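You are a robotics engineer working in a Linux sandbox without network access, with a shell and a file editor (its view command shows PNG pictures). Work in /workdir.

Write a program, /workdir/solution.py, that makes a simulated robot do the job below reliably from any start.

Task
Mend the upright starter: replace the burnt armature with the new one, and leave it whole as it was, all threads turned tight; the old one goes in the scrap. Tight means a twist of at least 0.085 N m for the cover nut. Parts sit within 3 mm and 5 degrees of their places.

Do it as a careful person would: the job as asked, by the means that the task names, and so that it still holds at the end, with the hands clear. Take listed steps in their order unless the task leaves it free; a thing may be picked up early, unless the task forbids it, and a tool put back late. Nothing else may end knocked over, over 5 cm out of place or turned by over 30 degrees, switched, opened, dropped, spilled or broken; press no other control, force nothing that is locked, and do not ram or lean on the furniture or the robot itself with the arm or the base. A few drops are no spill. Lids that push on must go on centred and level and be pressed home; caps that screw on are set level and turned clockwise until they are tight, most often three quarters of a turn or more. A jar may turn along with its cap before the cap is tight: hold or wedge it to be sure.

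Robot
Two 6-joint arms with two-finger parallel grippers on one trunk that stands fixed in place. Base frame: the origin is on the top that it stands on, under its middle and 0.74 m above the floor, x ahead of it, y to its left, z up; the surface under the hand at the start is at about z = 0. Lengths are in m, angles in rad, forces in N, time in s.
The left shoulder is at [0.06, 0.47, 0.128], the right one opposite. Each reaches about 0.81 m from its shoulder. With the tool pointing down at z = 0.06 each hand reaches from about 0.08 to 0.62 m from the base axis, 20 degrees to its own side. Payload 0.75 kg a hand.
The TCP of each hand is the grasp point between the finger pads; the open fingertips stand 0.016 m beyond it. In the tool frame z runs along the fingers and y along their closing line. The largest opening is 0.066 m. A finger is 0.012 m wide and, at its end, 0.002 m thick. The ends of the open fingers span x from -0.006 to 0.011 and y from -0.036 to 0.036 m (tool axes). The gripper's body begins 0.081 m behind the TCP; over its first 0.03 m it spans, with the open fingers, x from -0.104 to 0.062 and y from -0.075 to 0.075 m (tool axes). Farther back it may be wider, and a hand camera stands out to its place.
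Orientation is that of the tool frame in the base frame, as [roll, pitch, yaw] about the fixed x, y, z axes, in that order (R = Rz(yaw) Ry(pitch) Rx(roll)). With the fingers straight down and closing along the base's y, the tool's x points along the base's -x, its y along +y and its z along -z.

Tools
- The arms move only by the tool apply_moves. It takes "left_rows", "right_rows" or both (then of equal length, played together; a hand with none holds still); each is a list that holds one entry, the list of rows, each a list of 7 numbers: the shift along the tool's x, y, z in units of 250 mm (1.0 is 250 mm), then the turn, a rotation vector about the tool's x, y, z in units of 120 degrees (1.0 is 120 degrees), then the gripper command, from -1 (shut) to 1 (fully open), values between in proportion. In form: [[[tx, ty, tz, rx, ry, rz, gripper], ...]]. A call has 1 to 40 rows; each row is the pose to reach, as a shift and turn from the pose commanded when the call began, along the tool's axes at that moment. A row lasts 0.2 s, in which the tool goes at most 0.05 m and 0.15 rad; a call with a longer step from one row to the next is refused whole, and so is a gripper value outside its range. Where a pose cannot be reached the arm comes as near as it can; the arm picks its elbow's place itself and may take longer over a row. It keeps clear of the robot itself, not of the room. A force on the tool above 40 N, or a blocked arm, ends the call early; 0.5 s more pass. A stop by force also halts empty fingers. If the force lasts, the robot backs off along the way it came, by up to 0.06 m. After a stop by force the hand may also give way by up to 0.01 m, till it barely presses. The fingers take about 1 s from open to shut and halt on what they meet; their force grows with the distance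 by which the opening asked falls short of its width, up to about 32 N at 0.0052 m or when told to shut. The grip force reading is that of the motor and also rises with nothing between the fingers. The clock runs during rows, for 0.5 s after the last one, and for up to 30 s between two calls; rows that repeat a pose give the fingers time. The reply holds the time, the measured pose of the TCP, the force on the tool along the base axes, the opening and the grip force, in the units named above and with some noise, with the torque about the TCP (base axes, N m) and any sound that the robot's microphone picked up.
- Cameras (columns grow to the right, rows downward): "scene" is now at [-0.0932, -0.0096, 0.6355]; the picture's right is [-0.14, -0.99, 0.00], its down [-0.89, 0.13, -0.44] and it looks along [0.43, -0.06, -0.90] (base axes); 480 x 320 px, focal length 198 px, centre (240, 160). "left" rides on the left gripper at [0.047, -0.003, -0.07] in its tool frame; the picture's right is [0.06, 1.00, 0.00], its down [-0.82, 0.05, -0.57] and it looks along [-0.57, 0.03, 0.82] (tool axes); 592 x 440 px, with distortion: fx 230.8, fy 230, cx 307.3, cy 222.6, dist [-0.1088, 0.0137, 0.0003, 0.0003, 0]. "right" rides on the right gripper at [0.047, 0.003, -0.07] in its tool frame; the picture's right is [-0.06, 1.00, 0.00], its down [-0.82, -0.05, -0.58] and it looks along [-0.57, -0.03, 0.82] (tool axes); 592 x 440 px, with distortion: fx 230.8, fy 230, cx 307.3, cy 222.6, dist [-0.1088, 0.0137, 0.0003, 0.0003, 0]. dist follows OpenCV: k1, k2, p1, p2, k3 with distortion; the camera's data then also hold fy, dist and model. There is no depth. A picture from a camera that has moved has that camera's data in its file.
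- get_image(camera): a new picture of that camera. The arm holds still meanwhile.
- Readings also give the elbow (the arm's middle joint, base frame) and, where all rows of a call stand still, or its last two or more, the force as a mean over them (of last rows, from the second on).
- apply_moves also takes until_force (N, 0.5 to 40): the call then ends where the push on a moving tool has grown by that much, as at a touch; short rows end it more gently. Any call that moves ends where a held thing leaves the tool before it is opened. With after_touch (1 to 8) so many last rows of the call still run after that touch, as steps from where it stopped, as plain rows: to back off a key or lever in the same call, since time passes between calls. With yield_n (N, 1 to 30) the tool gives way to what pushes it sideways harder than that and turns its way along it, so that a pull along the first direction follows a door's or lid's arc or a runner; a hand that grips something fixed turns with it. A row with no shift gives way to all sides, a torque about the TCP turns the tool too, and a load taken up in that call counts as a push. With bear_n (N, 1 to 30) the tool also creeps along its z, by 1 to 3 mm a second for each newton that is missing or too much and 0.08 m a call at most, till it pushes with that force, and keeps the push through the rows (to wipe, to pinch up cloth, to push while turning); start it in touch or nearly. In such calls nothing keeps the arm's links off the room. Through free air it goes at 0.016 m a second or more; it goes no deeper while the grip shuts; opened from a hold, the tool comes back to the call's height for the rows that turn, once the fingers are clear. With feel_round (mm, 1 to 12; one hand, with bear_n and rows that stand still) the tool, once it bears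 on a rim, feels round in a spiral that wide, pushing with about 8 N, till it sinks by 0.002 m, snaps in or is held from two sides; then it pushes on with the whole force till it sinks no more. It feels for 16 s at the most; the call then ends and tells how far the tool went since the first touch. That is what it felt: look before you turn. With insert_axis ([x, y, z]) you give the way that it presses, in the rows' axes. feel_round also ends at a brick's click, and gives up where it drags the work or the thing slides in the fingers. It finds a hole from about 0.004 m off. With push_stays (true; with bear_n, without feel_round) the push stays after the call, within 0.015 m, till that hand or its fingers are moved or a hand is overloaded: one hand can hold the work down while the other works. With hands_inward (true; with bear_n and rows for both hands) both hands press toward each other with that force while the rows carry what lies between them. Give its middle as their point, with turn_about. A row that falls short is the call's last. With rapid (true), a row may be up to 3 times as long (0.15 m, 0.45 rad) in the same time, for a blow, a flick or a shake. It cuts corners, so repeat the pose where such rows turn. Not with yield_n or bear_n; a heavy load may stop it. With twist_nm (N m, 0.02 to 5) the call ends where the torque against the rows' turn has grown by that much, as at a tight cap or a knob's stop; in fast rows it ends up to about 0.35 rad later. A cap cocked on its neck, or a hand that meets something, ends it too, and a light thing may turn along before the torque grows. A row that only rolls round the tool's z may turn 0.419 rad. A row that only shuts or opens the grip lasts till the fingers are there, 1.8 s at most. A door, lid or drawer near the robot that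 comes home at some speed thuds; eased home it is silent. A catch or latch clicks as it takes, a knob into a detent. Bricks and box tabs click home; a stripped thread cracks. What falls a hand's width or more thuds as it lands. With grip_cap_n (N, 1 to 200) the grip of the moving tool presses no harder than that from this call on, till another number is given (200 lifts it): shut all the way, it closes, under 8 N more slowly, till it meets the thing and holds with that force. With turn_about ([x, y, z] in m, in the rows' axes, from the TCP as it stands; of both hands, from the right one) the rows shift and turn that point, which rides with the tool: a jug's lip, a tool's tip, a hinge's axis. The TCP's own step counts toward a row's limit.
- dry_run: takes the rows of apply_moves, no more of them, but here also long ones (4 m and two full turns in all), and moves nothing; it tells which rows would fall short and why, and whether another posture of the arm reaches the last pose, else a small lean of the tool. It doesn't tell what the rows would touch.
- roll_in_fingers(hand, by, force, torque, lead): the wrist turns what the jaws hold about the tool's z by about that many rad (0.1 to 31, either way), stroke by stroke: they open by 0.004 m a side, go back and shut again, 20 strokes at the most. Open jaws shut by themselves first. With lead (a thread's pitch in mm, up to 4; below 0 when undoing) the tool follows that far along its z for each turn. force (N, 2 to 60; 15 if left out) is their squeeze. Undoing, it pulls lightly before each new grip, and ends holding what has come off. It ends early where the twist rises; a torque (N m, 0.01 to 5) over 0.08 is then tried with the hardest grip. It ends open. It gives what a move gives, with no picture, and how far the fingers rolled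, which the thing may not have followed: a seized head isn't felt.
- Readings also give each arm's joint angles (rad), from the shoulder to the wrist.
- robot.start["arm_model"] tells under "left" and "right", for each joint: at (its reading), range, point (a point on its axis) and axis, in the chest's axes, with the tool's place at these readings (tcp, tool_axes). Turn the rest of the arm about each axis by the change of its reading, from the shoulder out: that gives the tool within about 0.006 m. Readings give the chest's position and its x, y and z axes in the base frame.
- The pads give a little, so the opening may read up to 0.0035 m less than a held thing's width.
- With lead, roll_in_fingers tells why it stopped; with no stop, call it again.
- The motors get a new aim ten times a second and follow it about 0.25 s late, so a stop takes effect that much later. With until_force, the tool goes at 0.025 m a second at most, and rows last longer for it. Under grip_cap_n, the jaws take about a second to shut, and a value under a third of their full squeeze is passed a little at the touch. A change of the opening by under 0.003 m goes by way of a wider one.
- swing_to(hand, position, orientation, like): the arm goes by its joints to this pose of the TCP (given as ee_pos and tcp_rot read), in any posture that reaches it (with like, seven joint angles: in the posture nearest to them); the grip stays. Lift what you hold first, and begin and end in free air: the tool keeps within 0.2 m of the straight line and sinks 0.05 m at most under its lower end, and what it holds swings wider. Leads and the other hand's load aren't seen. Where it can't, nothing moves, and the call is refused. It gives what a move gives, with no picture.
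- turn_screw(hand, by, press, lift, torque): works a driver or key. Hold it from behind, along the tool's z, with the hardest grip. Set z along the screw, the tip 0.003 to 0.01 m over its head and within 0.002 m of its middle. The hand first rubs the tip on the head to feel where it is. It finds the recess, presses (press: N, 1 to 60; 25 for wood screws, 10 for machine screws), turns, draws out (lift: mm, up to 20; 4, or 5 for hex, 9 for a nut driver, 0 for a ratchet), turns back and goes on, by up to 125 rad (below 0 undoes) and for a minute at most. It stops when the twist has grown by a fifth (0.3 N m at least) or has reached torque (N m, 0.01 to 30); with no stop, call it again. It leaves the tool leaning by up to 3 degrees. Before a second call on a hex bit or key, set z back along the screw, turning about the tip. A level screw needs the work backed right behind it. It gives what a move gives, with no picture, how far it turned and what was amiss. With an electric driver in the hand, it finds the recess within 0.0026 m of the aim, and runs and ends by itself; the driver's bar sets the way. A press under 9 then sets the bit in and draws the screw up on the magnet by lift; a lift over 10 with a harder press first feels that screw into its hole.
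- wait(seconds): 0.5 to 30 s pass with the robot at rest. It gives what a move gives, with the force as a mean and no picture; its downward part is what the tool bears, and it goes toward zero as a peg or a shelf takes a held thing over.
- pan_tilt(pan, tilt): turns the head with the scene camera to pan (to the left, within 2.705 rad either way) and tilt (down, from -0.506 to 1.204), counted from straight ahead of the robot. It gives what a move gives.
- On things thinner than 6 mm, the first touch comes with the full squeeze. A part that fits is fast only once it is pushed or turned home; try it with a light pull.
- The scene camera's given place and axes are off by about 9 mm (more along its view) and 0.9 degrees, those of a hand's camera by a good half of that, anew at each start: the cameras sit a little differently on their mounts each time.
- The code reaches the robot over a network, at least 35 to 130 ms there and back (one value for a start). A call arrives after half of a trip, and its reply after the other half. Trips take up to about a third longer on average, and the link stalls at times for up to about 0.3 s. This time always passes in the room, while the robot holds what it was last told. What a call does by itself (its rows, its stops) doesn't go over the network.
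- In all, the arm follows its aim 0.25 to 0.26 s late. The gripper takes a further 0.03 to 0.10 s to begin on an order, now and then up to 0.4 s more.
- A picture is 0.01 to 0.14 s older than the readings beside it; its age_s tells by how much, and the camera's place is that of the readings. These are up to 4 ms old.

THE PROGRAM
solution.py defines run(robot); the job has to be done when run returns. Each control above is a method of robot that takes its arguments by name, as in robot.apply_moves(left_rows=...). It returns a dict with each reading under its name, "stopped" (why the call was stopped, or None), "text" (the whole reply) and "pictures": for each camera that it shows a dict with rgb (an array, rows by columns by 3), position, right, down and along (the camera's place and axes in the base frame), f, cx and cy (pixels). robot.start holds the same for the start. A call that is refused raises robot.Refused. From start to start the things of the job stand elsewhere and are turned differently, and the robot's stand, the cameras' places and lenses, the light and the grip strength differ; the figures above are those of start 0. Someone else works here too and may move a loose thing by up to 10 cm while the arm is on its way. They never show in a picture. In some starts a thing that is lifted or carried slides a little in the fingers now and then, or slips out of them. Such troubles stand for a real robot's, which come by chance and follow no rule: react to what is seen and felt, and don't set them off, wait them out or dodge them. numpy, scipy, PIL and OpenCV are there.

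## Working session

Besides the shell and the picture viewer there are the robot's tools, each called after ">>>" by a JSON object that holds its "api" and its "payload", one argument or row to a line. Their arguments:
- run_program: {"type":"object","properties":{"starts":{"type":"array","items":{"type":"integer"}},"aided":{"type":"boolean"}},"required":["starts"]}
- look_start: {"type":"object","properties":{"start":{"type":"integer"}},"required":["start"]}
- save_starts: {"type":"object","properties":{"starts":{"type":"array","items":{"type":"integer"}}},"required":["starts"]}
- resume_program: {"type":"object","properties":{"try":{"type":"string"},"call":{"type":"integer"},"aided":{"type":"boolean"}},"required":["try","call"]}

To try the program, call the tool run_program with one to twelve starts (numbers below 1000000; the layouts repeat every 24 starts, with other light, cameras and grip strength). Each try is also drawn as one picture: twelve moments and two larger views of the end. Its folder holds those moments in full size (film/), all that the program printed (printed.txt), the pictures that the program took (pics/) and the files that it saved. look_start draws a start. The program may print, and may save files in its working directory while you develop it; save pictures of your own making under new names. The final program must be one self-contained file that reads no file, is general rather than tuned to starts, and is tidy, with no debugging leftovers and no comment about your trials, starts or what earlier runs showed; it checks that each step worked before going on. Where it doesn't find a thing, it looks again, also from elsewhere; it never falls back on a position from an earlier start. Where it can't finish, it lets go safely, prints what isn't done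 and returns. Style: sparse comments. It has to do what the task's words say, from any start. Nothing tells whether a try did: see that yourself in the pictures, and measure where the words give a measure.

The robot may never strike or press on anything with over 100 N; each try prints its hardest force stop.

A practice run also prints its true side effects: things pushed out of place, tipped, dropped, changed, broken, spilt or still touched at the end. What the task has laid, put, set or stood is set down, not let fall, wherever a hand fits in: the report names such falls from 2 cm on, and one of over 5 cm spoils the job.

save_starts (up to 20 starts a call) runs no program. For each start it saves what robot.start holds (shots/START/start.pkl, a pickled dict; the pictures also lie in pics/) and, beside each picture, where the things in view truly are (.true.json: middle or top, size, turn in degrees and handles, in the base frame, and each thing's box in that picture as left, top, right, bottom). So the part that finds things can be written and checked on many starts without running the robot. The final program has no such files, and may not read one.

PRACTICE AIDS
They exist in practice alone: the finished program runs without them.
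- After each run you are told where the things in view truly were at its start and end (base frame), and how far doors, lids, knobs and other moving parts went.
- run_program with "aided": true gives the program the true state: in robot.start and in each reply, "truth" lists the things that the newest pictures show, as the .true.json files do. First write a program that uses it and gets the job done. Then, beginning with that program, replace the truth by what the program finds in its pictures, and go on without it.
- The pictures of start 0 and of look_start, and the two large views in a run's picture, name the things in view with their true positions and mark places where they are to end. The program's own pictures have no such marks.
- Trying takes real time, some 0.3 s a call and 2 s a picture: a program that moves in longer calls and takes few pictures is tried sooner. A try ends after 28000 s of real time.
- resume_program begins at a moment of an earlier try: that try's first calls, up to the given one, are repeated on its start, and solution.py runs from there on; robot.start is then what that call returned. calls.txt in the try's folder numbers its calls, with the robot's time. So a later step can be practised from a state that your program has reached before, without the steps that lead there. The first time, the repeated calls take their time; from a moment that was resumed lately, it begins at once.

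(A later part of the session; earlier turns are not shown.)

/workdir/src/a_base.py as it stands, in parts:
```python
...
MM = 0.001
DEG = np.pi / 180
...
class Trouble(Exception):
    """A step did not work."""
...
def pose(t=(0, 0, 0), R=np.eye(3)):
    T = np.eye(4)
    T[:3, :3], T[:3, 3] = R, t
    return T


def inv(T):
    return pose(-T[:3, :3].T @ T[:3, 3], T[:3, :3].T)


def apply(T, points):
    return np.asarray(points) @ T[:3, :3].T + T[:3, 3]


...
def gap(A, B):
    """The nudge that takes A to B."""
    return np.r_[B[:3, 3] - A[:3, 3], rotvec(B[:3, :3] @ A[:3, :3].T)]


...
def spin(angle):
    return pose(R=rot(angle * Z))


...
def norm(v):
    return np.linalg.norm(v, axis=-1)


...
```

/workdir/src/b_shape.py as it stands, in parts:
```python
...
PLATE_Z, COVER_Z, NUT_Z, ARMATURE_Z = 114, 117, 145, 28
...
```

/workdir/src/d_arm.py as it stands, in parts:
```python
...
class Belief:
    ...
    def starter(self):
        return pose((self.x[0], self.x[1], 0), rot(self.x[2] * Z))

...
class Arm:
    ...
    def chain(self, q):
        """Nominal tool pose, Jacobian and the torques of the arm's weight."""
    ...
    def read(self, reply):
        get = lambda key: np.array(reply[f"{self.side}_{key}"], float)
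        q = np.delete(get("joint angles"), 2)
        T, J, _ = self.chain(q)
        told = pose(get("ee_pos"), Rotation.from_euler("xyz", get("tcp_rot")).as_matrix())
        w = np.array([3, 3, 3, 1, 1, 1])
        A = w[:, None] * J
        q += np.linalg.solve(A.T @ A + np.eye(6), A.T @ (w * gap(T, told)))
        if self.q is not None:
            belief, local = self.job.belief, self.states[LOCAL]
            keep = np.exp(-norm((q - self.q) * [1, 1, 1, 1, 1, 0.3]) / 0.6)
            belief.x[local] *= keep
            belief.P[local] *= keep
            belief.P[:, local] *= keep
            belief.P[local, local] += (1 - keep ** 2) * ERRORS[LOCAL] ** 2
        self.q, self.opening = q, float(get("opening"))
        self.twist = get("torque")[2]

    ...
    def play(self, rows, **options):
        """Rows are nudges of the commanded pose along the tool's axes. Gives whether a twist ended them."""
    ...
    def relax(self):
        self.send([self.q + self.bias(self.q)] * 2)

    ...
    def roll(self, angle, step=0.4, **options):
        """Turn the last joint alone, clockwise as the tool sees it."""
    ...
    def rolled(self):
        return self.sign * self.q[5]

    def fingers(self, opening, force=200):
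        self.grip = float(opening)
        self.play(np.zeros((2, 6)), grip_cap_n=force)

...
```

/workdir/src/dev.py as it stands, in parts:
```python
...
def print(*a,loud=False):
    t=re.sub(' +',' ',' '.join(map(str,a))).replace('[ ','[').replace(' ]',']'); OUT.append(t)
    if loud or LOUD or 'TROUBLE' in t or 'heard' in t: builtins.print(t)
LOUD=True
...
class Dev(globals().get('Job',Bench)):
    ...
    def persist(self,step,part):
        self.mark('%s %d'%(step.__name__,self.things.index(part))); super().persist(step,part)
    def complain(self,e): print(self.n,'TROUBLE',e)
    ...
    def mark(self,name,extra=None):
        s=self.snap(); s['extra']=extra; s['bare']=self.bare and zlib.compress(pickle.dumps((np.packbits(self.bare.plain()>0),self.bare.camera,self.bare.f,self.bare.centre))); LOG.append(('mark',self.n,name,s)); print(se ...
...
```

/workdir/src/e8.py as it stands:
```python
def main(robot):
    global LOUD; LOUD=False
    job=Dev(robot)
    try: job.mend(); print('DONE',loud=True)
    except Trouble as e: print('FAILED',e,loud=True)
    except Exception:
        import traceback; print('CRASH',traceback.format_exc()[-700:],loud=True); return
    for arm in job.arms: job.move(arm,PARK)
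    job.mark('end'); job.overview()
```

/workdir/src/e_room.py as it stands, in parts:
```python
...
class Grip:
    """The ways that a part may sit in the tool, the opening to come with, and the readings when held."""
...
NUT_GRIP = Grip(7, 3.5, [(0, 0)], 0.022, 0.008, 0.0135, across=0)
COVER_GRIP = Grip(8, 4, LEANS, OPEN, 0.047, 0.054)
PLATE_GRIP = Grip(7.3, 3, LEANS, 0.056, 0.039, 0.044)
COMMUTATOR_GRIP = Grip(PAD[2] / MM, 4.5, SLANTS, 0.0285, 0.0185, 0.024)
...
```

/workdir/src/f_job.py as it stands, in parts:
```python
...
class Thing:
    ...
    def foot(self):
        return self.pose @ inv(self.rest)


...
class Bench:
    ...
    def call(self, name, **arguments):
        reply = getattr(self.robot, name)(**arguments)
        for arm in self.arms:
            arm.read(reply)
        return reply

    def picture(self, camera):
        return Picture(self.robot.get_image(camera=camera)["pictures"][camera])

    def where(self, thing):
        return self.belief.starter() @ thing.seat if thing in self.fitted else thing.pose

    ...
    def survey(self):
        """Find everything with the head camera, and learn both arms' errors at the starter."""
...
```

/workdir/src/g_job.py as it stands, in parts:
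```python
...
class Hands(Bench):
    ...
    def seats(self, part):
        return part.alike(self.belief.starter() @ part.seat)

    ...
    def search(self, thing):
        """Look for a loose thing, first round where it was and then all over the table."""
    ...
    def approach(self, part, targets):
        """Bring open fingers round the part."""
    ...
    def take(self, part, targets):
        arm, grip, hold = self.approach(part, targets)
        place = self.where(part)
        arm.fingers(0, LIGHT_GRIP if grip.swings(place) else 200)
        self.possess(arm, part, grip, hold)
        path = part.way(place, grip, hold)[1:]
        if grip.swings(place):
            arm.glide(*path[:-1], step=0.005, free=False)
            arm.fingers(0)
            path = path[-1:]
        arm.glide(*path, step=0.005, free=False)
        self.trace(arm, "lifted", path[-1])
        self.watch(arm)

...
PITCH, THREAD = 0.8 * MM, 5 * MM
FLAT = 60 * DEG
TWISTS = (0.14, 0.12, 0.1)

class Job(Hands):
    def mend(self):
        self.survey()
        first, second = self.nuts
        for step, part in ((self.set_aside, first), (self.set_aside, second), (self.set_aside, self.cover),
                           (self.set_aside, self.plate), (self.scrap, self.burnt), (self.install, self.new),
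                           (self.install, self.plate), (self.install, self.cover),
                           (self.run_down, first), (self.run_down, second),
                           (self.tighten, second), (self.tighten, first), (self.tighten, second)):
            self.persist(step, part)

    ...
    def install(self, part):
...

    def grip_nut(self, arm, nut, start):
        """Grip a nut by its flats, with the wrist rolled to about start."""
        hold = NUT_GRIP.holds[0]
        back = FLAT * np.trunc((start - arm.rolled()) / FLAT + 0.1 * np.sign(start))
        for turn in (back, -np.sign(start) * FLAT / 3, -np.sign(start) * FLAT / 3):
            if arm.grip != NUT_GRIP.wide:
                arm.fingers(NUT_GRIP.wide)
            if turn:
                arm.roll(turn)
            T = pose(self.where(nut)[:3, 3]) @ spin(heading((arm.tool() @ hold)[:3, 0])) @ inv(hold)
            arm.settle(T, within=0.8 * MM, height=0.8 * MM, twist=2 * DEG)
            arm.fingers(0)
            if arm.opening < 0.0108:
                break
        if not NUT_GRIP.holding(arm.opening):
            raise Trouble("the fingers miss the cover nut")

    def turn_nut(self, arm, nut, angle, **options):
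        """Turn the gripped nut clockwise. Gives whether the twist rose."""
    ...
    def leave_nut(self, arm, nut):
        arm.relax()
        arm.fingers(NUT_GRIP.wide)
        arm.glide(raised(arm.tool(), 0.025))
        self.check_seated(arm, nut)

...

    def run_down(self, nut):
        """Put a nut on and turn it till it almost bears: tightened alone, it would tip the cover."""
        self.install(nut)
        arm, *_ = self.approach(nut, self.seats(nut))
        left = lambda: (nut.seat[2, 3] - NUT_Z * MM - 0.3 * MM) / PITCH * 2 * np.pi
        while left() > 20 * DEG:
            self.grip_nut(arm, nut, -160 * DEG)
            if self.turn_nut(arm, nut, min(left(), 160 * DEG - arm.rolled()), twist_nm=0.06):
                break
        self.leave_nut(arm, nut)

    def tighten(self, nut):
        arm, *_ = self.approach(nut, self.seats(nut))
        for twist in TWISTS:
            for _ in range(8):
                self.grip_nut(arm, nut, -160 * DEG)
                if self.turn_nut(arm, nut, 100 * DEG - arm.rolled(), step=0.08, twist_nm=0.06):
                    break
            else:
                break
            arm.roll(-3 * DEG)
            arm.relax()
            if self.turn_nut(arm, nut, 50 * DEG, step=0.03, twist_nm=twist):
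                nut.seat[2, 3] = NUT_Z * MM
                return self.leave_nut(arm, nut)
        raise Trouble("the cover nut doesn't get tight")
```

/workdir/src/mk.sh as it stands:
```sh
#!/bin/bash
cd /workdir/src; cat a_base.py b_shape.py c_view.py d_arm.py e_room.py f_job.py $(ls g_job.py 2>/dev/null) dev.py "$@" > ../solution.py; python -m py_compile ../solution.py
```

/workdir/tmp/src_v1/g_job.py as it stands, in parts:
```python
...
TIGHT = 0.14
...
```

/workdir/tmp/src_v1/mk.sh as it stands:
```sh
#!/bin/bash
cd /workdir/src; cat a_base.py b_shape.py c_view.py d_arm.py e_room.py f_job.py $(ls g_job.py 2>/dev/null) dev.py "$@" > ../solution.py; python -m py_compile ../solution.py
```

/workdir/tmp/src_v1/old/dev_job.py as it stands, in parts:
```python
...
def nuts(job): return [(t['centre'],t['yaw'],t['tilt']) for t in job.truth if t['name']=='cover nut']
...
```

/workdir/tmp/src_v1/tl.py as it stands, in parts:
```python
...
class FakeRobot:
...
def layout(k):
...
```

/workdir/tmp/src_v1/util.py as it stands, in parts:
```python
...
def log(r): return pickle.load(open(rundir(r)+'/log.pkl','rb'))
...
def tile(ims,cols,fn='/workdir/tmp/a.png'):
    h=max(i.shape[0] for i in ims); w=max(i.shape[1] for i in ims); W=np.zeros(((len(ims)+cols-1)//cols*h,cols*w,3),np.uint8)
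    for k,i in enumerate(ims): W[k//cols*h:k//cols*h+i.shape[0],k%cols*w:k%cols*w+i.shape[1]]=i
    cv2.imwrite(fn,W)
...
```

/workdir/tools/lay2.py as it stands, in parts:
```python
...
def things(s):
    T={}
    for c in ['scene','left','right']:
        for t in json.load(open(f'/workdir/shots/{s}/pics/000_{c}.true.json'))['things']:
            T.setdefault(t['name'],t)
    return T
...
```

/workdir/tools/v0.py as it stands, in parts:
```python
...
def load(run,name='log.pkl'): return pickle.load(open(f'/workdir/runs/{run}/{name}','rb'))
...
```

```bash
cd /workdir; for s in 0 2 5 9 14 15; do echo "== $s"; sed -n '/MARK tighten/,$p' runs/018_start$s/out.txt | grep -E "MARK|turned|STOPPED" | sed -e 's/(left hand).*//; s/(right hand).*//; s/STOPPED stopped in//' | awk '/row/{r=$3;next} /MARK/{printf "\n%s %s:", $3,$4;next} {printf " [%s deg row %s op %s Tz %s]", $3, r, $NF, $(NF-2); r="-"}'; echo; done
cat > src/t21.py <<'E'
from util import *
for d in sorted(glob.glob('/workdir/runs/%s*'%sys.argv[1])):
    L=pickle.load(open(d+'/log.pkl','rb')); on=False; print(d[-8:])
    for e in L:
        if e[0]=='mark' and (e[2].startswith('tighten') or e[2]=='end'): on=True; print('  ',e[2])
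        if on and e[0]=='pic' and e[4]: print('     ',e[1],[(t['name'][-5:],round(t['centre'][1],3),t['centre'][2],t['yaw'],t['tilt']) for t in e[4] if ('nut' in t['name'] or 'cover' in t['name']) and 'centre' in t])
E
cd src; python t21.py 018_start14;python t21.py 018_start0
```

```text
== 0

tighten 4: [73 deg row 17 op 0.0099 Tz 0.01] [19 deg row 13 op 0.0101 Tz 0.04]
tighten 3: [85 deg row 20 op 0.0101 Tz 0.21] [50 deg row - op 0.0101 Tz 0.22] [59 deg row 14 op 0.009 Tz 0.19] [49 deg row - op 0.0049 Tz 0.18] [4 deg row 3 op 0.0101 Tz 0.02] [1 deg row 3 op 0.0101 Tz -0.06]
tighten 4: [8 deg row 3 op 0.0099 Tz 0.03] [5 deg row 4 op 0.0101 Tz -0.03]
end t:
== 2

tighten 4: [198 deg row 20 op 0.0106 Tz 0.15] [1 deg row 3 op 0.0106 Tz -0.01]
tighten 3: [91 deg row 22 op 0.0102 Tz -0.07] [4 deg row 4 op 0.0102 Tz -0.05]
tighten 4: [5 deg row 3 op 0.0099 Tz 0.01] [6 deg row 5 op 0.0102 Tz 0.03]
end t:
== 5

tighten 4: [89 deg row 21 op 0.01 Tz -0.04] [20 deg row 13 op 0.01 Tz 0.04]
tighten 3: [73 deg row 17 op 0.01 Tz -0.01] [5 deg row 4 op 0.01 Tz -0.01]
tighten 4: [6 deg row 3 op 0.01 Tz -0.09] [5 deg row 4 op 0.01 Tz -0.05]
end t:
== 9

tighten 4: [177 deg row 18 op 0.0088 Tz -0.04] [1 deg row 3 op 0.0088 Tz 0.02]
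tighten 3: [43 deg row 11 op 0.0099 Tz 0.06] [29 deg row 19 op 0.0102 Tz 0.06]
tighten 4: [59 deg row 14 op 0.0092 Tz -0.05] [1 deg row 3 op 0.0092 Tz -0.02]
end t:
== 14

tighten 4: [232 deg row 26 op 0.0087 Tz -0.03] [6 deg row 3 op 0.0101 Tz 0.02] [5 deg row 5 op 0.0103 Tz 0.01]
tighten 3: [59 deg row 14 op 0.0103 Tz 0.02] [34 deg row 22 op 0.0106 Tz 0.07]
tighten 4: [7 deg row 3 op 0.0101 Tz -0.02] [31 deg row 20 op 0.0106 Tz 0.0]
end t:
== 15

tighten 4: [105 deg row 24 op 0.0102 Tz 0.03] [50 deg row - op 0.0099 Tz 0.15] [175 deg row 19 op 0.009 Tz 0.0] [1 deg row 3 op 0.009 Tz 0.04]
tighten 3: [51 deg row 13 op 0.0102 Tz 0.04] [49 deg row - op 0.0115 Tz 0.19] [2 deg row 3 op 0.0102 Tz -0.02] [4 deg row 4 op 0.0106 Tz 0.03]
tighten 4: [4 deg row 3 op 0.0102 Tz 0.08] [6 deg row 5 op 0.0102 Tz 0.0]
end t:
_start14
   tighten 4
      542 [('cover', 0.045, 0.134, -48.0, 0), ('r nut', 0.072, 0.152, 174.0, 0), ('r nut', 0.019, 0.152, -89.0, 0)]
      561 [('cover', 0.045, 0.134, -48.0, 0), ('r nut', 0.072, 0.152, 174.0, 0), ('r nut', 0.019, 0.152, 118.0, 0)]
      588 [('cover', 0.045, 0.134, -48.0, 0), ('r nut', 0.072, 0.152, 174.0, 0), ('r nut', 0.019, 0.152, 118.0, 0)]
   tighten 3
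      590 [('cover', 0.045, 0.134, -48.0, 0), ('r nut', 0.072, 0.152, 174.0, 0), ('r nut', 0.019, 0.152, 118.0, 0)]
      613 [('cover', 0.045, 0.134, -48.0, 0), ('r nut', 0.072, 0.152, 117.0, 0), ('r nut', 0.019, 0.152, 118.0, 0)]
   tighten 4
      615 [('cover', 0.045, 0.134, -48.0, 0), ('r nut', 0.072, 0.152, 117.0, 0), ('r nut', 0.019, 0.152, 118.0, 0)]
      639 [('cover', 0.045, 0.134, -48.0, 0), ('r nut', 0.072, 0.152, 117.0, 0), ('r nut', 0.019, 0.152, 117.0, 0)]
   end
      643 [('cover', 0.045, 0.134, -48.0, 0), ('r nut', 0.072, 0.152, 117.0, 0), ('r nut', 0.019, 0.152, 117.0, 0)]
8_start0
   tighten 4
      461 [('cover', 0.123, 0.134, -69.0, 0), ('r nut', 0.156, 0.152, 122.0, 0), ('r nut', 0.09, 0.152, 102.0, 0)]
      482 [('cover', 0.123, 0.134, -69.0, 0), ('r nut', 0.156, 0.152, 35.0, 0), ('r nut', 0.09, 0.152, 102.0, 0)]
   tighten 3
      484 [('cover', 0.123, 0.134, -69.0, 0), ('r nut', 0.156, 0.152, 35.0, 0), ('r nut', 0.09, 0.152, 102.0, 0)]
      532 [('cover', 0.123, 0.134, -69.0, 0), ('r nut', 0.156, 0.152, 35.0, 0), ('r nut', 0.09, 0.152, 2.0, 0)]
   tighten 4
      534 [('cover', 0.123, 0.134, -69.0, 0), ('r nut', 0.156, 0.152, 35.0, 0), ('r nut', 0.09, 0.152, 2.0, 0)]
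      556 [('cover', 0.123, 0.134, -69.0, 0), ('r nut', 0.156, 0.152, 35.0, 0), ('r nut', 0.09, 0.152, 2.0, 0)]
   end
      560 [('cover', 0.123, 0.134, -69.0, 0), ('r nut', 0.156, 0.152, 35.0, 0), ('r nut', 0.09, 0.152, 2.0, 0)]
```

```bash
cd /workdir/src; cat > e11.py <<'E'
def main(robot):
    global LOUD; LOUD=False
    job=Dev(robot); job.survey(); nut=job.nuts[0]
    arm,grip,hold=job.approach(nut,job.seats(nut)); job.mark('at nut')
    def yaw():
        job.picture(arm.side); c=job.where(nut)[:3,3]
        t=[t for t in job.truth if 'nut' in t['name'] and 'centre' in t and norm(np.array(t['centre'])-c)<.02]
        return t[0]['yaw'] if t else None
    def state(tag,pic=True):
        r=job.reply; s=arm.side; lag=gap(arm.chain(arm.q)[0],arm.command)
        print('X',tag,'roll %.1f lag %.1f Tz %.2f op %.1f ff %.0f F'%(arm.rolled()/DEG,-lag[5]*1e3,r[s+'_torque'][2],arm.opening*1e3,r[s+'_finger_force']),r[s+'_ft_force'],'yaw',yaw() if pic else '')
    for across in (0,2,-1.5,3.5):
        NUT_GRIP.holds[0][0,3]=0
        job.grip_nut(arm,nut,60*DEG); state('grip0')
        arm.roll(-60*DEG,step=.1); state('loosened')
        NUT_GRIP.holds[0][0,3]=across*MM
        job.grip_nut(arm,nut,-30*DEG); state('grip across %g'%across)
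        for i in range(26):
            d=np.r_[np.zeros(5),4*DEG]; arm.command=arm.command@spin(4*DEG); arm.play([d/2,d,d,d,d]); state('step %d'%i,i>7)
        arm.relax(); arm.fingers(NUT_GRIP.wide)
    NUT_GRIP.holds[0][0,3]=0
    job.grip_nut(arm,nut,60*DEG); arm.roll(-60*DEG,step=.1); state('loosened'); arm.relax()
    r=job.call('roll_in_fingers',hand=arm.side,by=3,force=60,torque=0.12,lead=0.8); print('X',r['text'][:500].replace('\n',' | ')); state('rif')
    print('DONE',loud=True)
E
./mk.sh e11.py
```

```text
(no output)
```

>>> {"api": "run_program", "payload": {
  "starts": [0,9,15],
  "aided": true
}}

```text
start 0: the program ran to its end; ended at 386 s after 292 calls; force stops 0; side effects: none; picture: runs/019_start0/film.png
truly, at the start (base frame, m): starter housing middle [0.208, 0.123, 0.079], turned -69.0 degrees; starter can middle [0.208, 0.123, 0.086], turned -69.0 degrees; new armature middle [0.35, 0.058, 0.018], turned 170.0 degrees; brush plate middle [0.208, 0.123, 0.118], turned -69.0 degrees; starter end cover middle [0.208, 0.123, 0.134], turned -69.0 degrees; cover nut middle [0.196, 0.155, 0.152], turned -69.0 degrees; cover nut middle [0.221, 0.09, 0.152], turned -69.0 degrees; scrap top [0.275, -0.336, 0.004], turned -81.0 degrees; armature block middle [0.193, -0.132, 0.02], turned -69.0 degrees; starter leaflet middle [0.48, 0.024, 0.133], turned -89.0 degrees; pressure plate middle [0.363, 0.435, 0.032], turned -80.0 degrees; steel plate middle [0.223, 0.435, 0.021], turned -94.0 degrees; scrap tray middle [0.275, -0.336, 0.018], turned -81.0 degrees; ribbed plate rest middle [0.293, 0.505, 0.01], turned -90.0 degrees
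truly, at the end (base frame, m): starter housing middle [0.208, 0.123, 0.079], turned -69.0 degrees; starter can middle [0.208, 0.123, 0.086], turned -69.0 degrees; new armature middle [0.35, 0.058, 0.018], turned 170.0 degrees; brush plate middle [0.208, 0.123, 0.118], turned -69.0 degrees; starter end cover middle [0.208, 0.123, 0.134], turned -69.0 degrees; cover nut middle [0.196, 0.156, 0.152], turned -69.0 degrees; cover nut middle [0.221, 0.09, 0.152], turned -82.0 degrees; scrap top [0.275, -0.336, 0.004], turned -81.0 degrees; armature block middle [0.193, -0.132, 0.02], turned -69.0 degrees; starter leaflet middle [0.48, 0.024, 0.133], turned -89.0 degrees; steel plate middle [0.223, 0.435, 0.021], turned -94.0 degrees; scrap tray middle [0.275, -0.336, 0.018], turned -81.0 degrees; pressure plate middle [0.363, 0.435, 0.032], turned -80.0 degrees; ribbed plate rest middle [0.293, 0.505, 0.01], turned -90.0 degrees
DONE

start 9: the program ran to its end; ended at 409 s after 298 calls; force stops 0; side effects: none; picture: runs/019_start9/film.png
truly, at the start (base frame, m): starter housing middle [0.187, 0.029, 0.079], turned -61.0 degrees; starter can middle [0.187, 0.029, 0.086], turned -61.0 degrees; new armature middle [0.365, 0.074, 0.018], turned -66.0 degrees; brush plate middle [0.187, 0.029, 0.118], turned -61.0 degrees; starter end cover middle [0.187, 0.029, 0.134], turned -61.0 degrees; cover nut middle [0.17, 0.06, 0.152], turned -61.0 degrees; cover nut middle [0.205, -0.001, 0.152], turned -61.0 degrees; scrap top [0.244, -0.4, 0.004], turned -88.0 degrees; armature block middle [0.173, -0.174, 0.02], turned -80.0 degrees; scrap tray middle [0.244, -0.4, 0.018], turned -88.0 degrees; starter leaflet middle [0.579, -0.057, 0.133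], turned -78.0 degrees; steel plate middle [0.273, 0.385, 0.021], turned -94.0 degrees; pressure plate middle [0.413, 0.385, 0.032], turned -80.0 degrees
truly, at the end (base frame, m): starter housing middle [0.187, 0.029, 0.079], turned -61.0 degrees; starter can middle [0.187, 0.029, 0.086], turned -61.0 degrees; new armature middle [0.365, 0.074, 0.018], turned -66.0 degrees; brush plate middle [0.187, 0.029, 0.118], turned -61.0 degrees; starter end cover middle [0.187, 0.029, 0.134], turned -61.0 degrees; cover nut middle [0.17, 0.06, 0.152], turned -80.0 degrees; scrap top [0.244, -0.4, 0.004], turned -88.0 degrees; armature block middle [0.173, -0.174, 0.02], turned -80.0 degrees; steel plate middle [0.273, 0.385, 0.021], turned -94.0 degrees; scrap tray middle [0.244, -0.4, 0.018], turned -88.0 degrees; starter leaflet middle [0.579, -0.057, 0.133], turned -78.0 degrees; pressure plate middle [0.413, 0.385, 0.032], turned -80.0 degrees
DONE

start 15: the program ran to its end; ended at 415 s after 308 calls; force stops 0; side effects: none; picture: runs/019_start15/film.png
truly, at the start (base frame, m): starter housing middle [0.322, 0.08, 0.079], turned -135.0 degrees; starter can middle [0.322, 0.08, 0.086], turned -135.0 degrees; new armature middle [0.111, 0.075, 0.018], turned -127.0 degrees; brush plate middle [0.323, 0.08, 0.118], turned -135.0 degrees; starter end cover middle [0.323, 0.08, 0.134], turned -135.0 degrees; cover nut middle [0.347, 0.105, 0.152], turned -135.0 degrees; cover nut middle [0.298, 0.055, 0.152], turned -135.0 degrees; scrap top [0.19, -0.332, 0.004], turned -69.0 degrees; starter leaflet middle [0.569, 0.05, 0.133], turned -91.0 degrees; scrap tray middle [0.19, -0.332, 0.018], turned -69.0 degrees; armature block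 middle [0.217, -0.106, 0.02], turned -87.0 degrees; pressure plate middle [0.363, 0.435, 0.032], turned -80.0 degrees; steel plate middle [0.223, 0.435, 0.021], turned -94.0 degrees
truly, at the end (base frame, m): starter housing middle [0.323, 0.08, 0.079], turned -135.0 degrees; starter can middle [0.323, 0.08, 0.086], turned -135.0 degrees; new armature middle [0.111, 0.075, 0.018], turned -127.0 degrees; brush plate middle [0.323, 0.08, 0.118], turned -135.0 degrees; starter end cover middle [0.323, 0.08, 0.134], turned -135.0 degrees; cover nut middle [0.347, 0.105, 0.152], turned -139.0 degrees; cover nut middle [0.298, 0.055, 0.152], turned -135.0 degrees; scrap top [0.19, -0.332, 0.004], turned -69.0 degrees; starter leaflet middle [0.569, 0.05, 0.133], turned -91.0 degrees; armature block middle [0.217, -0.106, 0.02], turned -87.0 degrees; pressure plate middle [0.363, 0.435, 0.032], turned -80.0 degrees; steel plate middle [0.223, 0.435, 0.021], turned -94.0 degrees; scrap tray middle [0.19, -0.332, 0.018], turned -69.0 degrees; ribbed plate rest middle [0.293, 0.505, 0.01], turned -90.0 degrees
DONE
```

```bash
cd /workdir; cat > src/t22.py <<'E'
import re,sys,glob
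for f in sorted(glob.glob('/workdir/runs/%s*/out.txt'%sys.argv[1])):
    print(f[-18:]); rows=[]
    def flush():
        if rows:
            for k,n in enumerate(('lag','Tz','op','yaw')): print('   %4s'%n,' '.join(r[k] for r in rows))
        rows.clear()
    for l in open(f):
        if not l.startswith('X'): 
            if 'STOP' in l: print(l[:100])
            continue
        m=re.search(r'lag (\S+) Tz (\S+) op (\S+) ff (\S+).*yaw ?(\S*)',l)
        if ' step ' in l: rows.append(['%.0f'%float(m[1]),'%.0f'%(100*float(m[2])),'%.0f'%(10*float(m[3])),m[5][:-2] or '.'])
        else:
            flush()
            if 'grip0' not in l and 'loosened' not in l: print(l.strip()[:330])
E
python src/t22.py 019
```

```text
019_start0/out.txt
X grip across 0 roll -20.6 lag -3.2 Tz -0.09 op 9.9 ff 32 F [-2.2, 4.9, 0.0] yaw -18.0
    lag 9 7 10 7 10 7 11 5 7 13 8 7 7 12 4 11 11 8 12 8 16 13 15 10 12 12
     Tz 13 13 11 13 12 11 12 13 14 15 17 15 17 18 13 17 22 15 21 12 21 24 27 25 29 23
     op 99 99 99 99 99 99 99 99 99 99 99 99 99 99 99 99 99 99 101 101 101 101 101 104 104 107
    yaw . . . . . . . . -53 -57 -61 -64 -68 -72 -76 -79 -83 -86 -90 -93 -96 -100 -103 -106 -107 -107
X grip across 2 roll 2.5 lag 2.9 Tz 0.04 op 10.1 ff 32 F [2.1, -4.5, 2.7] yaw -43.0
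    lag 11 11 8 13 13 10 6 8 1 8 10 3 5 6 7 6 5 12 8 8 13 13 10 7 3 2
     Tz 12 15 17 15 13 18 16 12 16 15 14 20 17 15 21 24 26 25 26 32 27 29 21 20 20 17
     op 101 101 101 101 101 101 101 101 101 101 101 101 101 101 101 101 104 104 104 107 110 113 113 116 116 116
    yaw . . . . . . . . -76 -79 -83 -87 -91 -95 -98 -102 -105 -108 -111 -112 -112 -113 -113 -113 -114 -114
X grip across -1.5 roll 6.3 lag 2.2 Tz 0.00 op 9.9 ff 32 F [0.2, -1.4, -0.4] yaw -47.0
    lag 6 7 6 8 6 10 14 17 10 16 19 10 14 18 10 22 12 14 19 11 20 19 17 16 18 21
     Tz 14 15 14 16 8 17 18 20 21 22 15 21 26 21 23 27 25 25 23 2 24 23 24 28 29 24
     op 99 99 99 99 99 99 99 99 101 101 101 101 101 101 101 104 107 107 110 107 107 107 107 107 107 107
    yaw . . . . . . . . -79 -83 -86 -90 -93 -96 -99 -101 -102 -102 -103 -103 -103 -107 -110 -113 -116 -119
X grip across 3.5 roll -29.5 lag 1.3 Tz -0.04 op 10.4 ff 32 F [2.0, -4.6, 1.9] yaw -72.0
    lag 12 16 6 16 11 8 14 10 12 16 10 13 13 9 4 7 7 2 0 1 -5 -6 -6 -6 1 0
     Tz 17 19 19 18 17 18 23 29 24 22 29 32 30 23 29 22 23 18 20 15 14 7 5 6 4 24
     op 101 101 101 101 101 101 101 101 104 104 104 104 107 110 113 113 116 116 116 116 113 113 110 107 104 101
    yaw . . . . . . . . -101 -105 -108 -111 -112 -112 -113 -113 -113 -113 -114 -114 -114 -114 -113 -113 -113 -113
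291 STOPPED the twist at the wrist rose to the torque asked for

X t: 386.1 | left_ee_pos: [0.2136, 0.0828, 0.1626] | left_tcp_rot: [3.106, 0.031, 0.805] | left_ft_force: [-0.8, 2.6, -0.2] | left_mean force: [-0.84, 3.28, -0.93] | left_torque: [-0.11, -0.04, -0.12] | left_opening: 0.0174 | left_finger_force: 0.0 | left_joint angles: [1.185, 0.178, 0.0, 1.562, 0.014, 1.356, -1.155] | left_elbo
X rif roll 66.1 lag -896.3 Tz -0.12 op 17.4 ff 0 F [-0.8, 2.6, -0.2] yaw -82.0
19_start15/out.txt
X grip across 0 roll -16.2 lag -4.1 Tz 0.04 op 10.2 ff 23 F [0.7, -2.3, 0.1] yaw -66.0
    lag 5 -1 6 7 8 7 8 1 12 9 4 8 9 5 11 9 10 11 7 13 8 5 7 6 5 8
     Tz 8 11 12 11 14 8 7 11 12 8 8 13 15 13 12 13 12 14 14 15 13 15 20 20 17 20
     op 102 102 102 102 102 102 102 102 102 102 102 102 102 102 102 102 102 102 102 102 102 102 102 102 102 102
    yaw . . . . . . . . -101 -105 -109 -113 -117 -121 -124 -128 -132 -135 -139 -143 -147 -150 -153 -157 -160 -163
X grip across 2 roll -32.1 lag 3.0 Tz -0.05 op 10.2 ff 23 F [6.2, -8.4, 3.0] yaw -111.0
    lag 5 6 7 7 5 4 2 3 5 3 2 5 8 5 7 8 9 4 2 2 3 4 1 -2 7 0
     Tz 9 13 15 18 12 16 13 10 13 17 18 18 16 17 24 22 22 23 18 23 18 18 16 15 11 10
     op 102 102 102 102 102 102 102 102 102 102 102 102 102 102 102 102 106 109 112 112 115 115 118 118 115 115
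    yaw . . . . . . . . -144 -148 -152 -155 -159 -163 -166 -169 -171 -172 -172 -173 -173 -173 -173 -173 -173 -173
X grip across -1.5 roll -27.6 lag -4.5 Tz 0.05 op 10.2 ff 23 F [3.4, -4.7, 1.6] yaw -118.0
    lag 7 10 12 7 4 7 5 10 7 6 10 14 14 9 13 11 10 12 12 14 8 11 9 13 8 13
     Tz 9 14 15 13 13 14 13 13 14 15 15 19 23 22 22 15 16 14 12 18 8 15 9 8 8 12
     op 102 102 102 102 102 102 102 102 102 102 102 102 102 102 106 109 109 112 112 112 109 109 106 102 99 96
    yaw . . . . . . . . -146 -150 -153 -157 -160 -163 -165 -166 -166 -166 -167 -167 -167 -168 -168 -168 -168 -168
X grip across 3.5 roll -24.2 lag 0.5 Tz -0.01 op 10.2 ff 23 F [0.7, -1.4, -0.1] yaw -119.0
    lag 12 8 10 3 5 4 3 2 8 5 5 2 7 4 1 5 1 7 5 2 3 -1 -4 -10 -14 -14
     Tz 12 16 15 15 15 17 17 20 15 21 16 19 18 23 22 24 24 25 18 19 25 17 15 14 10 3
     op 102 102 102 102 102 102 102 102 102 102 102 102 102 102 106 109 112 112 115 115 118 118 115 115 112 109
    yaw . . . . . . . . -151 -155 -158 -162 -165 -169 -171 -171 -172 -172 -172 -173 -173 -173 -173 -173 -173 -173
307 STOPPED the twist at the wrist rose to the torque asked for

X t: 415.3 | left_ee_pos: [0.3402, 0.0953, 0.1613] | left_tcp_rot: [3.11, 0.051, 1.038] | left_ft_force: [2.0, -2.6, 1.1] | left_mean force: [1.88, -2.0, 1.19] | left_torque: [0.03, 0.12, -0.08] | left_opening: 0.0659 | left_finger_force: 0.2 | left_joint angles: [0.913, 0.353, 0.0, 1.314, 0.035, 1.428, -1.194] | left_elbow: [0.
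X rif roll 68.4 lag -1523.5 Tz -0.08 op 65.9 ff 0 F [2.0, -2.6, 1.1] yaw -139.0
019_start9/out.txt
X grip across 0 roll -38.6 lag -3.2 Tz 0.00 op 9.9 ff 33 F [0.0, -1.9, 0.1] yaw -9.0
    lag 6 2 2 3 6 8 6 6 4 10 7 5 4 10 10 8 7 7 7 10 9 12 9 12 10 12
     Tz 11 15 11 9 11 14 9 17 12 11 15 14 14 11 15 15 18 13 19 19 20 23 13 21 29 23
     op 99 99 99 99 99 99 99 99 99 99 99 99 99 99 99 99 99 99 99 99 102 102 102 102 102 105
    yaw . . . . . . . . -45 -48 -53 -57 -61 -64 -68 -72 -76 -80 -84 -87 -90 -94 -97 -100 -103 -103
X grip across 2 roll 4.8 lag -0.8 Tz -0.12 op 10.2 ff 33 F [0.5, 0.9, -0.7] yaw -56.0
    lag 12 12 7 12 7 9 6 7 3 5 3 9 10 16 14 12 10 12 11 12 9 12 4 5 4 4
     Tz 15 13 15 15 12 18 20 19 18 19 23 26 24 25 32 32 30 29 28 23 18 20 10 10 7 6
     op 102 102 102 102 102 102 102 102 102 102 102 102 102 102 105 105 109 112 116 116 116 116 116 112 112 109
    yaw . . . . . . . . -87 -91 -94 -97 -101 -104 -106 -107 -107 -108 -108 -109 -109 -109 -109 -109 -109 -109
X grip across -1.5 roll 9.3 lag -1.4 Tz -0.03 op 10.2 ff 33 F [0.3, -1.0, 0.8] yaw -64.0
    lag 8 5 12 12 10 9 12 15 14 7 12 16 10 15 15 11 15 15 24 17 16 15 10 16 22 16
     Tz 10 18 16 19 18 17 17 20 18 21 19 22 24 25 25 23 14 25 35 25 19 12 11 16 21 8
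     op 102 99 99 99 99 99 99 102 102 102 102 102 105 105 109 109 109 105 105 105 105 102 99 95 95 88
    yaw . . . . . . . . -89 -93 -96 -98 -100 -100 -101 -101 -102 -102 -103 -106 -107 -107 -107 -107 -107 -107
X grip across 3.5 roll -8.0 lag 0.0 Tz -0.06 op 10.2 ff 33 F [-0.2, 3.6, -0.3] yaw -42.0
    lag 4 5 7 8 8 2 7 6 10 8 8 9 13 12 10 11 10 8 3 9 8 5 5 4 4 2
     Tz 12 12 15 17 13 14 14 20 18 15 17 18 24 20 24 19 26 30 26 27 28 25 20 21 20 16
     op 102 102 102 102 102 102 102 102 102 102 102 102 102 102 102 102 102 105 109 112 112 116 116 116 116 116
    yaw . . . . . . . . -75 -79 -83 -86 -90 -94 -97 -100 -103 -105 -105 -106 -106 -106 -107 -107 -107 -107
297 STOPPED the twist at the wrist rose to the torque asked for

X t: 408.7 | left_ee_pos: [0.1712, 0.0558, 0.1633] | left_tcp_rot: [3.107, -0.031, 0.846] | left_ft_force: [0.9, -2.3, 1.0] | left_mean force: [0.8, -2.38, 0.99] | left_torque: [0.1, 0.03, -0.08] | left_opening: 0.0173 | left_finger_force: 0.1 | left_joint angles: [1.33, 0.243, 0.0, 1.47, -0.047, 1.419, -0.96] | left_elbow: [0.0
X rif roll 55.0 lag -1022.7 Tz -0.08 op 17.3 ff 0 F [0.9, -2.3, 1.0] yaw -80.0
```

```bash
cd /workdir/src; python - <<'E'
import re
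s=open('g_job.py').read()
a=s.index('    def run_down(self, nut):')
s=s[:a]+'''    def run_down(self, nut):
        """Put a nut on and turn it till it almost bears: tightened alone, it would tip the cover."""
        self.install(nut)
        arm, *_ = self.approach(nut, self.seats(nut))
        left = lambda: (nut.seat[2, 3] - NUT_Z * MM - 0.3 * MM) / PITCH * 2 * np.pi
        while left() > 20 * DEG:
            self.grip_nut(arm, nut, -160 * DEG)
            if self.turn_nut(arm, nut, min(left(), 160 * DEG - arm.rolled()), twist_nm=0.06):
                break
        self.leave_nut(arm, nut)

    def snug(self, nut):
        """Turn a nut till its flats force the fingers apart. Gives the angle that this took."""
        arm, *_ = self.approach(nut, self.seats(nut))
        for stroke in range(12):
            self.grip_nut(arm, nut, -50 * DEG, across=1.5 * MM, force=NUT_SQUEEZE)
            flats = arm.opening
            for step in range(8):
                self.turn_nut(arm, nut, 10 * DEG, step=0.1)
                flats = min(flats, arm.opening)
                if flats < 0.0097:
                    break
                if arm.opening > max(flats + 0.0005, 0.0104) and arm.squeeze * NUT_LEVER > TIGHT:
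                    nut.seat[2, 3] = NUT_Z * MM
                    self.leave_nut(arm, nut)
                    return (8 * stroke + step + 1) * 10 * DEG
        self.leave_nut(arm, nut)
        raise Trouble("the cover nut doesn't get tight")

    def tighten(self, nuts):
        """Tighten the nuts by turns, till one of them hasn't come loose by the other."""
        for k in range(6):
            if self.snug(nuts[k % 2]) < 35 * DEG and k >= 2:
                return
        raise Trouble("the cover nuts don't stay tight")
'''
s=s.replace('TWISTS = (0.14, 0.12, 0.1)','TIGHT, NUT_SQUEEZE, NUT_LEVER = 0.085, 28, 5 * MM')
s=s.replace('''(self.run_down, first), (self.run_down, second),
                           (self.tighten, second), (self.tighten, first), (self.tighten, second)):''','''(self.run_down, first), (self.run_down, second), (self.tighten, [second, first])):''')
s=s.replace('''    def grip_nut(self, arm, nut, start):
        """Grip a nut by its flats, with the wrist rolled to about start."""
        hold = NUT_GRIP.holds[0]''','''    def grip_nut(self, arm, nut, start, across=0.0, force=200):
        """Grip a nut by its flats, with the wrist rolled to about start."""
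        hold = pose(across * X) @ NUT_GRIP.holds[0]''')
s=s.replace('''            arm.fingers(0)
            if arm.opening < 0.0108:''','''            arm.fingers(0, force)
            if arm.opening < 0.0108:''')
open('g_job.py','w').write(s)
s=open('d_arm.py').read()
s=s.replace('self.q, self.opening = q, float(get("opening"))','self.q, self.opening, self.squeeze = q, float(get("opening")), float(get("finger_force"))')
open('d_arm.py','w').write(s)
s=open('e_room.py').read()
s=s.replace('PLATE_GRIP = Grip(7.3, 3,','PLATE_GRIP = Grip(8.6, 3,')
open('e_room.py','w').write(s)
s=open('dev.py').read()
s=s.replace("self.things.index(part))); super()","self.things.index(part) if part in self.things else 0)); super()")
open('dev.py','w').write(s)
E
./mk.sh e8.py; cat > t23.py <<'E'
from tl import *
ims=[]
for k in range(24):
    job=layout(k); L=inv(job.leaflet.pose); e=apply(L@job.new.pose,[[0,0,0],[0,0,.0965],[0,0,.114]])*1e3
    print(k,'pinion',e[0,:2].round(),'comm',e[1,:2].round(),'end',e[2,:2].round(),'mid',(job.new.foot()[:2,3]*1e3).round(),'starter',(job.belief.starter()[:2,3]*1e3).round())
for k in (6,0):
    s=FakeRobot(k).start
    ims.append(cv2.resize(s['pictures']['scene']['rgb'][20:200,150:400,::-1],None,fx=2.4,fy=2.4,interpolation=cv2.INTER_CUBIC))
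    ims.append(s['pictures']['right']['rgb'][::-1,::-1,::-1])
tile(ims,2)
E
python t23.py
```

```text
0 pinion [-22. 92.] comm [-40. -3.] end [-44. -20.] mid [350. 58.] starter [208. 123.]
1 pinion [123. -557.] comm [204. -505.] end [219. -496.] mid [137. -53.] starter [340. -10.]
2 pinion [-380. 4.] comm [-302. 61.] end [-288. 71.] mid [144. -57.] starter [313. 8.]
3 pinion [-359. -167.] comm [-359. -71.] end [-359. -53.] mid [124. -129.] starter [334. 27.]
4 pinion [-334. -63.] comm [-298. 27.] end [-291. 43.] mid [212. -16.] starter [331. -16.]
5 pinion [-364. -13.] comm [-268. 0.] end [-251. 3.] mid [70. -127.] starter [200. 8.]
6 pinion [-53. -3.] comm [-6. 81.] end [2. 96.] mid [436. -93.] starter [348. 58.]
7 pinion [-299. -57.] comm [-358. 19.] end [-369. 32.] mid [169. 87.] starter [345. -8.]
8 pinion [-325. -123.] comm [-230. -110.] end [-213. -107.] mid [222. -56.] starter [218. 111.]
9 pinion [-30. 184.] comm [-124. 164.] end [-141. 161.] mid [365. 74.] starter [187. 29.]
10 pinion [-54. 21.] comm [-47. -75.] end [-46. -92.] mid [347. -92.] starter [197. 46.]
11 pinion [-257. -72.] comm [-351. -94.] end [-368. -98.] mid [149. -3.] starter [319. 60.]
12 pinion [-150. 130.] comm [-120. 38.] end [-115. 22.] mid [353. -32.] starter [215. 90.]
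13 pinion [-109. -178.] comm [-99. -82.] end [-97. -65.] mid [361. -39.] starter [344. 95.]
14 pinion [-105. -295.] comm [-97. -199.] end [-95. -181.] mid [389. -171.] starter [227. 45.]
15 pinion [-316. -17.] comm [-394. 40.] end [-408. 51.] mid [111. 75.] starter [322. 80.]
16 pinion [-93. -185.] comm [-115. -91.] end [-119. -74.] mid [372. -90.] starter [189. 48.]
17 pinion [-57. -224.] comm [-25. -133.] end [-19. -116.] mid [396. -156.] starter [301. 3.]
18 pinion [-313. -40.] comm [-295. -135.] end [-291. -152.] mid [215. -84.] starter [376. 69.]
19 pinion [-196. -119.] comm [-206. -23.] end [-208. -6.] mid [191. -70.] starter [159. 103.]
20 pinion [-101. -113.] comm [-133. -204.] end [-139. -221.] mid [311. -93.] starter [266. 113.]
21 pinion [-329. -267.] comm [-400. -201.] end [-412. -189.] mid [117. -125.] starter [369. 105.]
22 pinion [-84. -101.] comm [-103. -7.] end [-106. 11.] mid [344. -28.] starter [194. 120.]
23 pinion [-395. -84.] comm [-319. -144.] end [-305. -154.] mid [118. -44.] starter [269. 114.]
```

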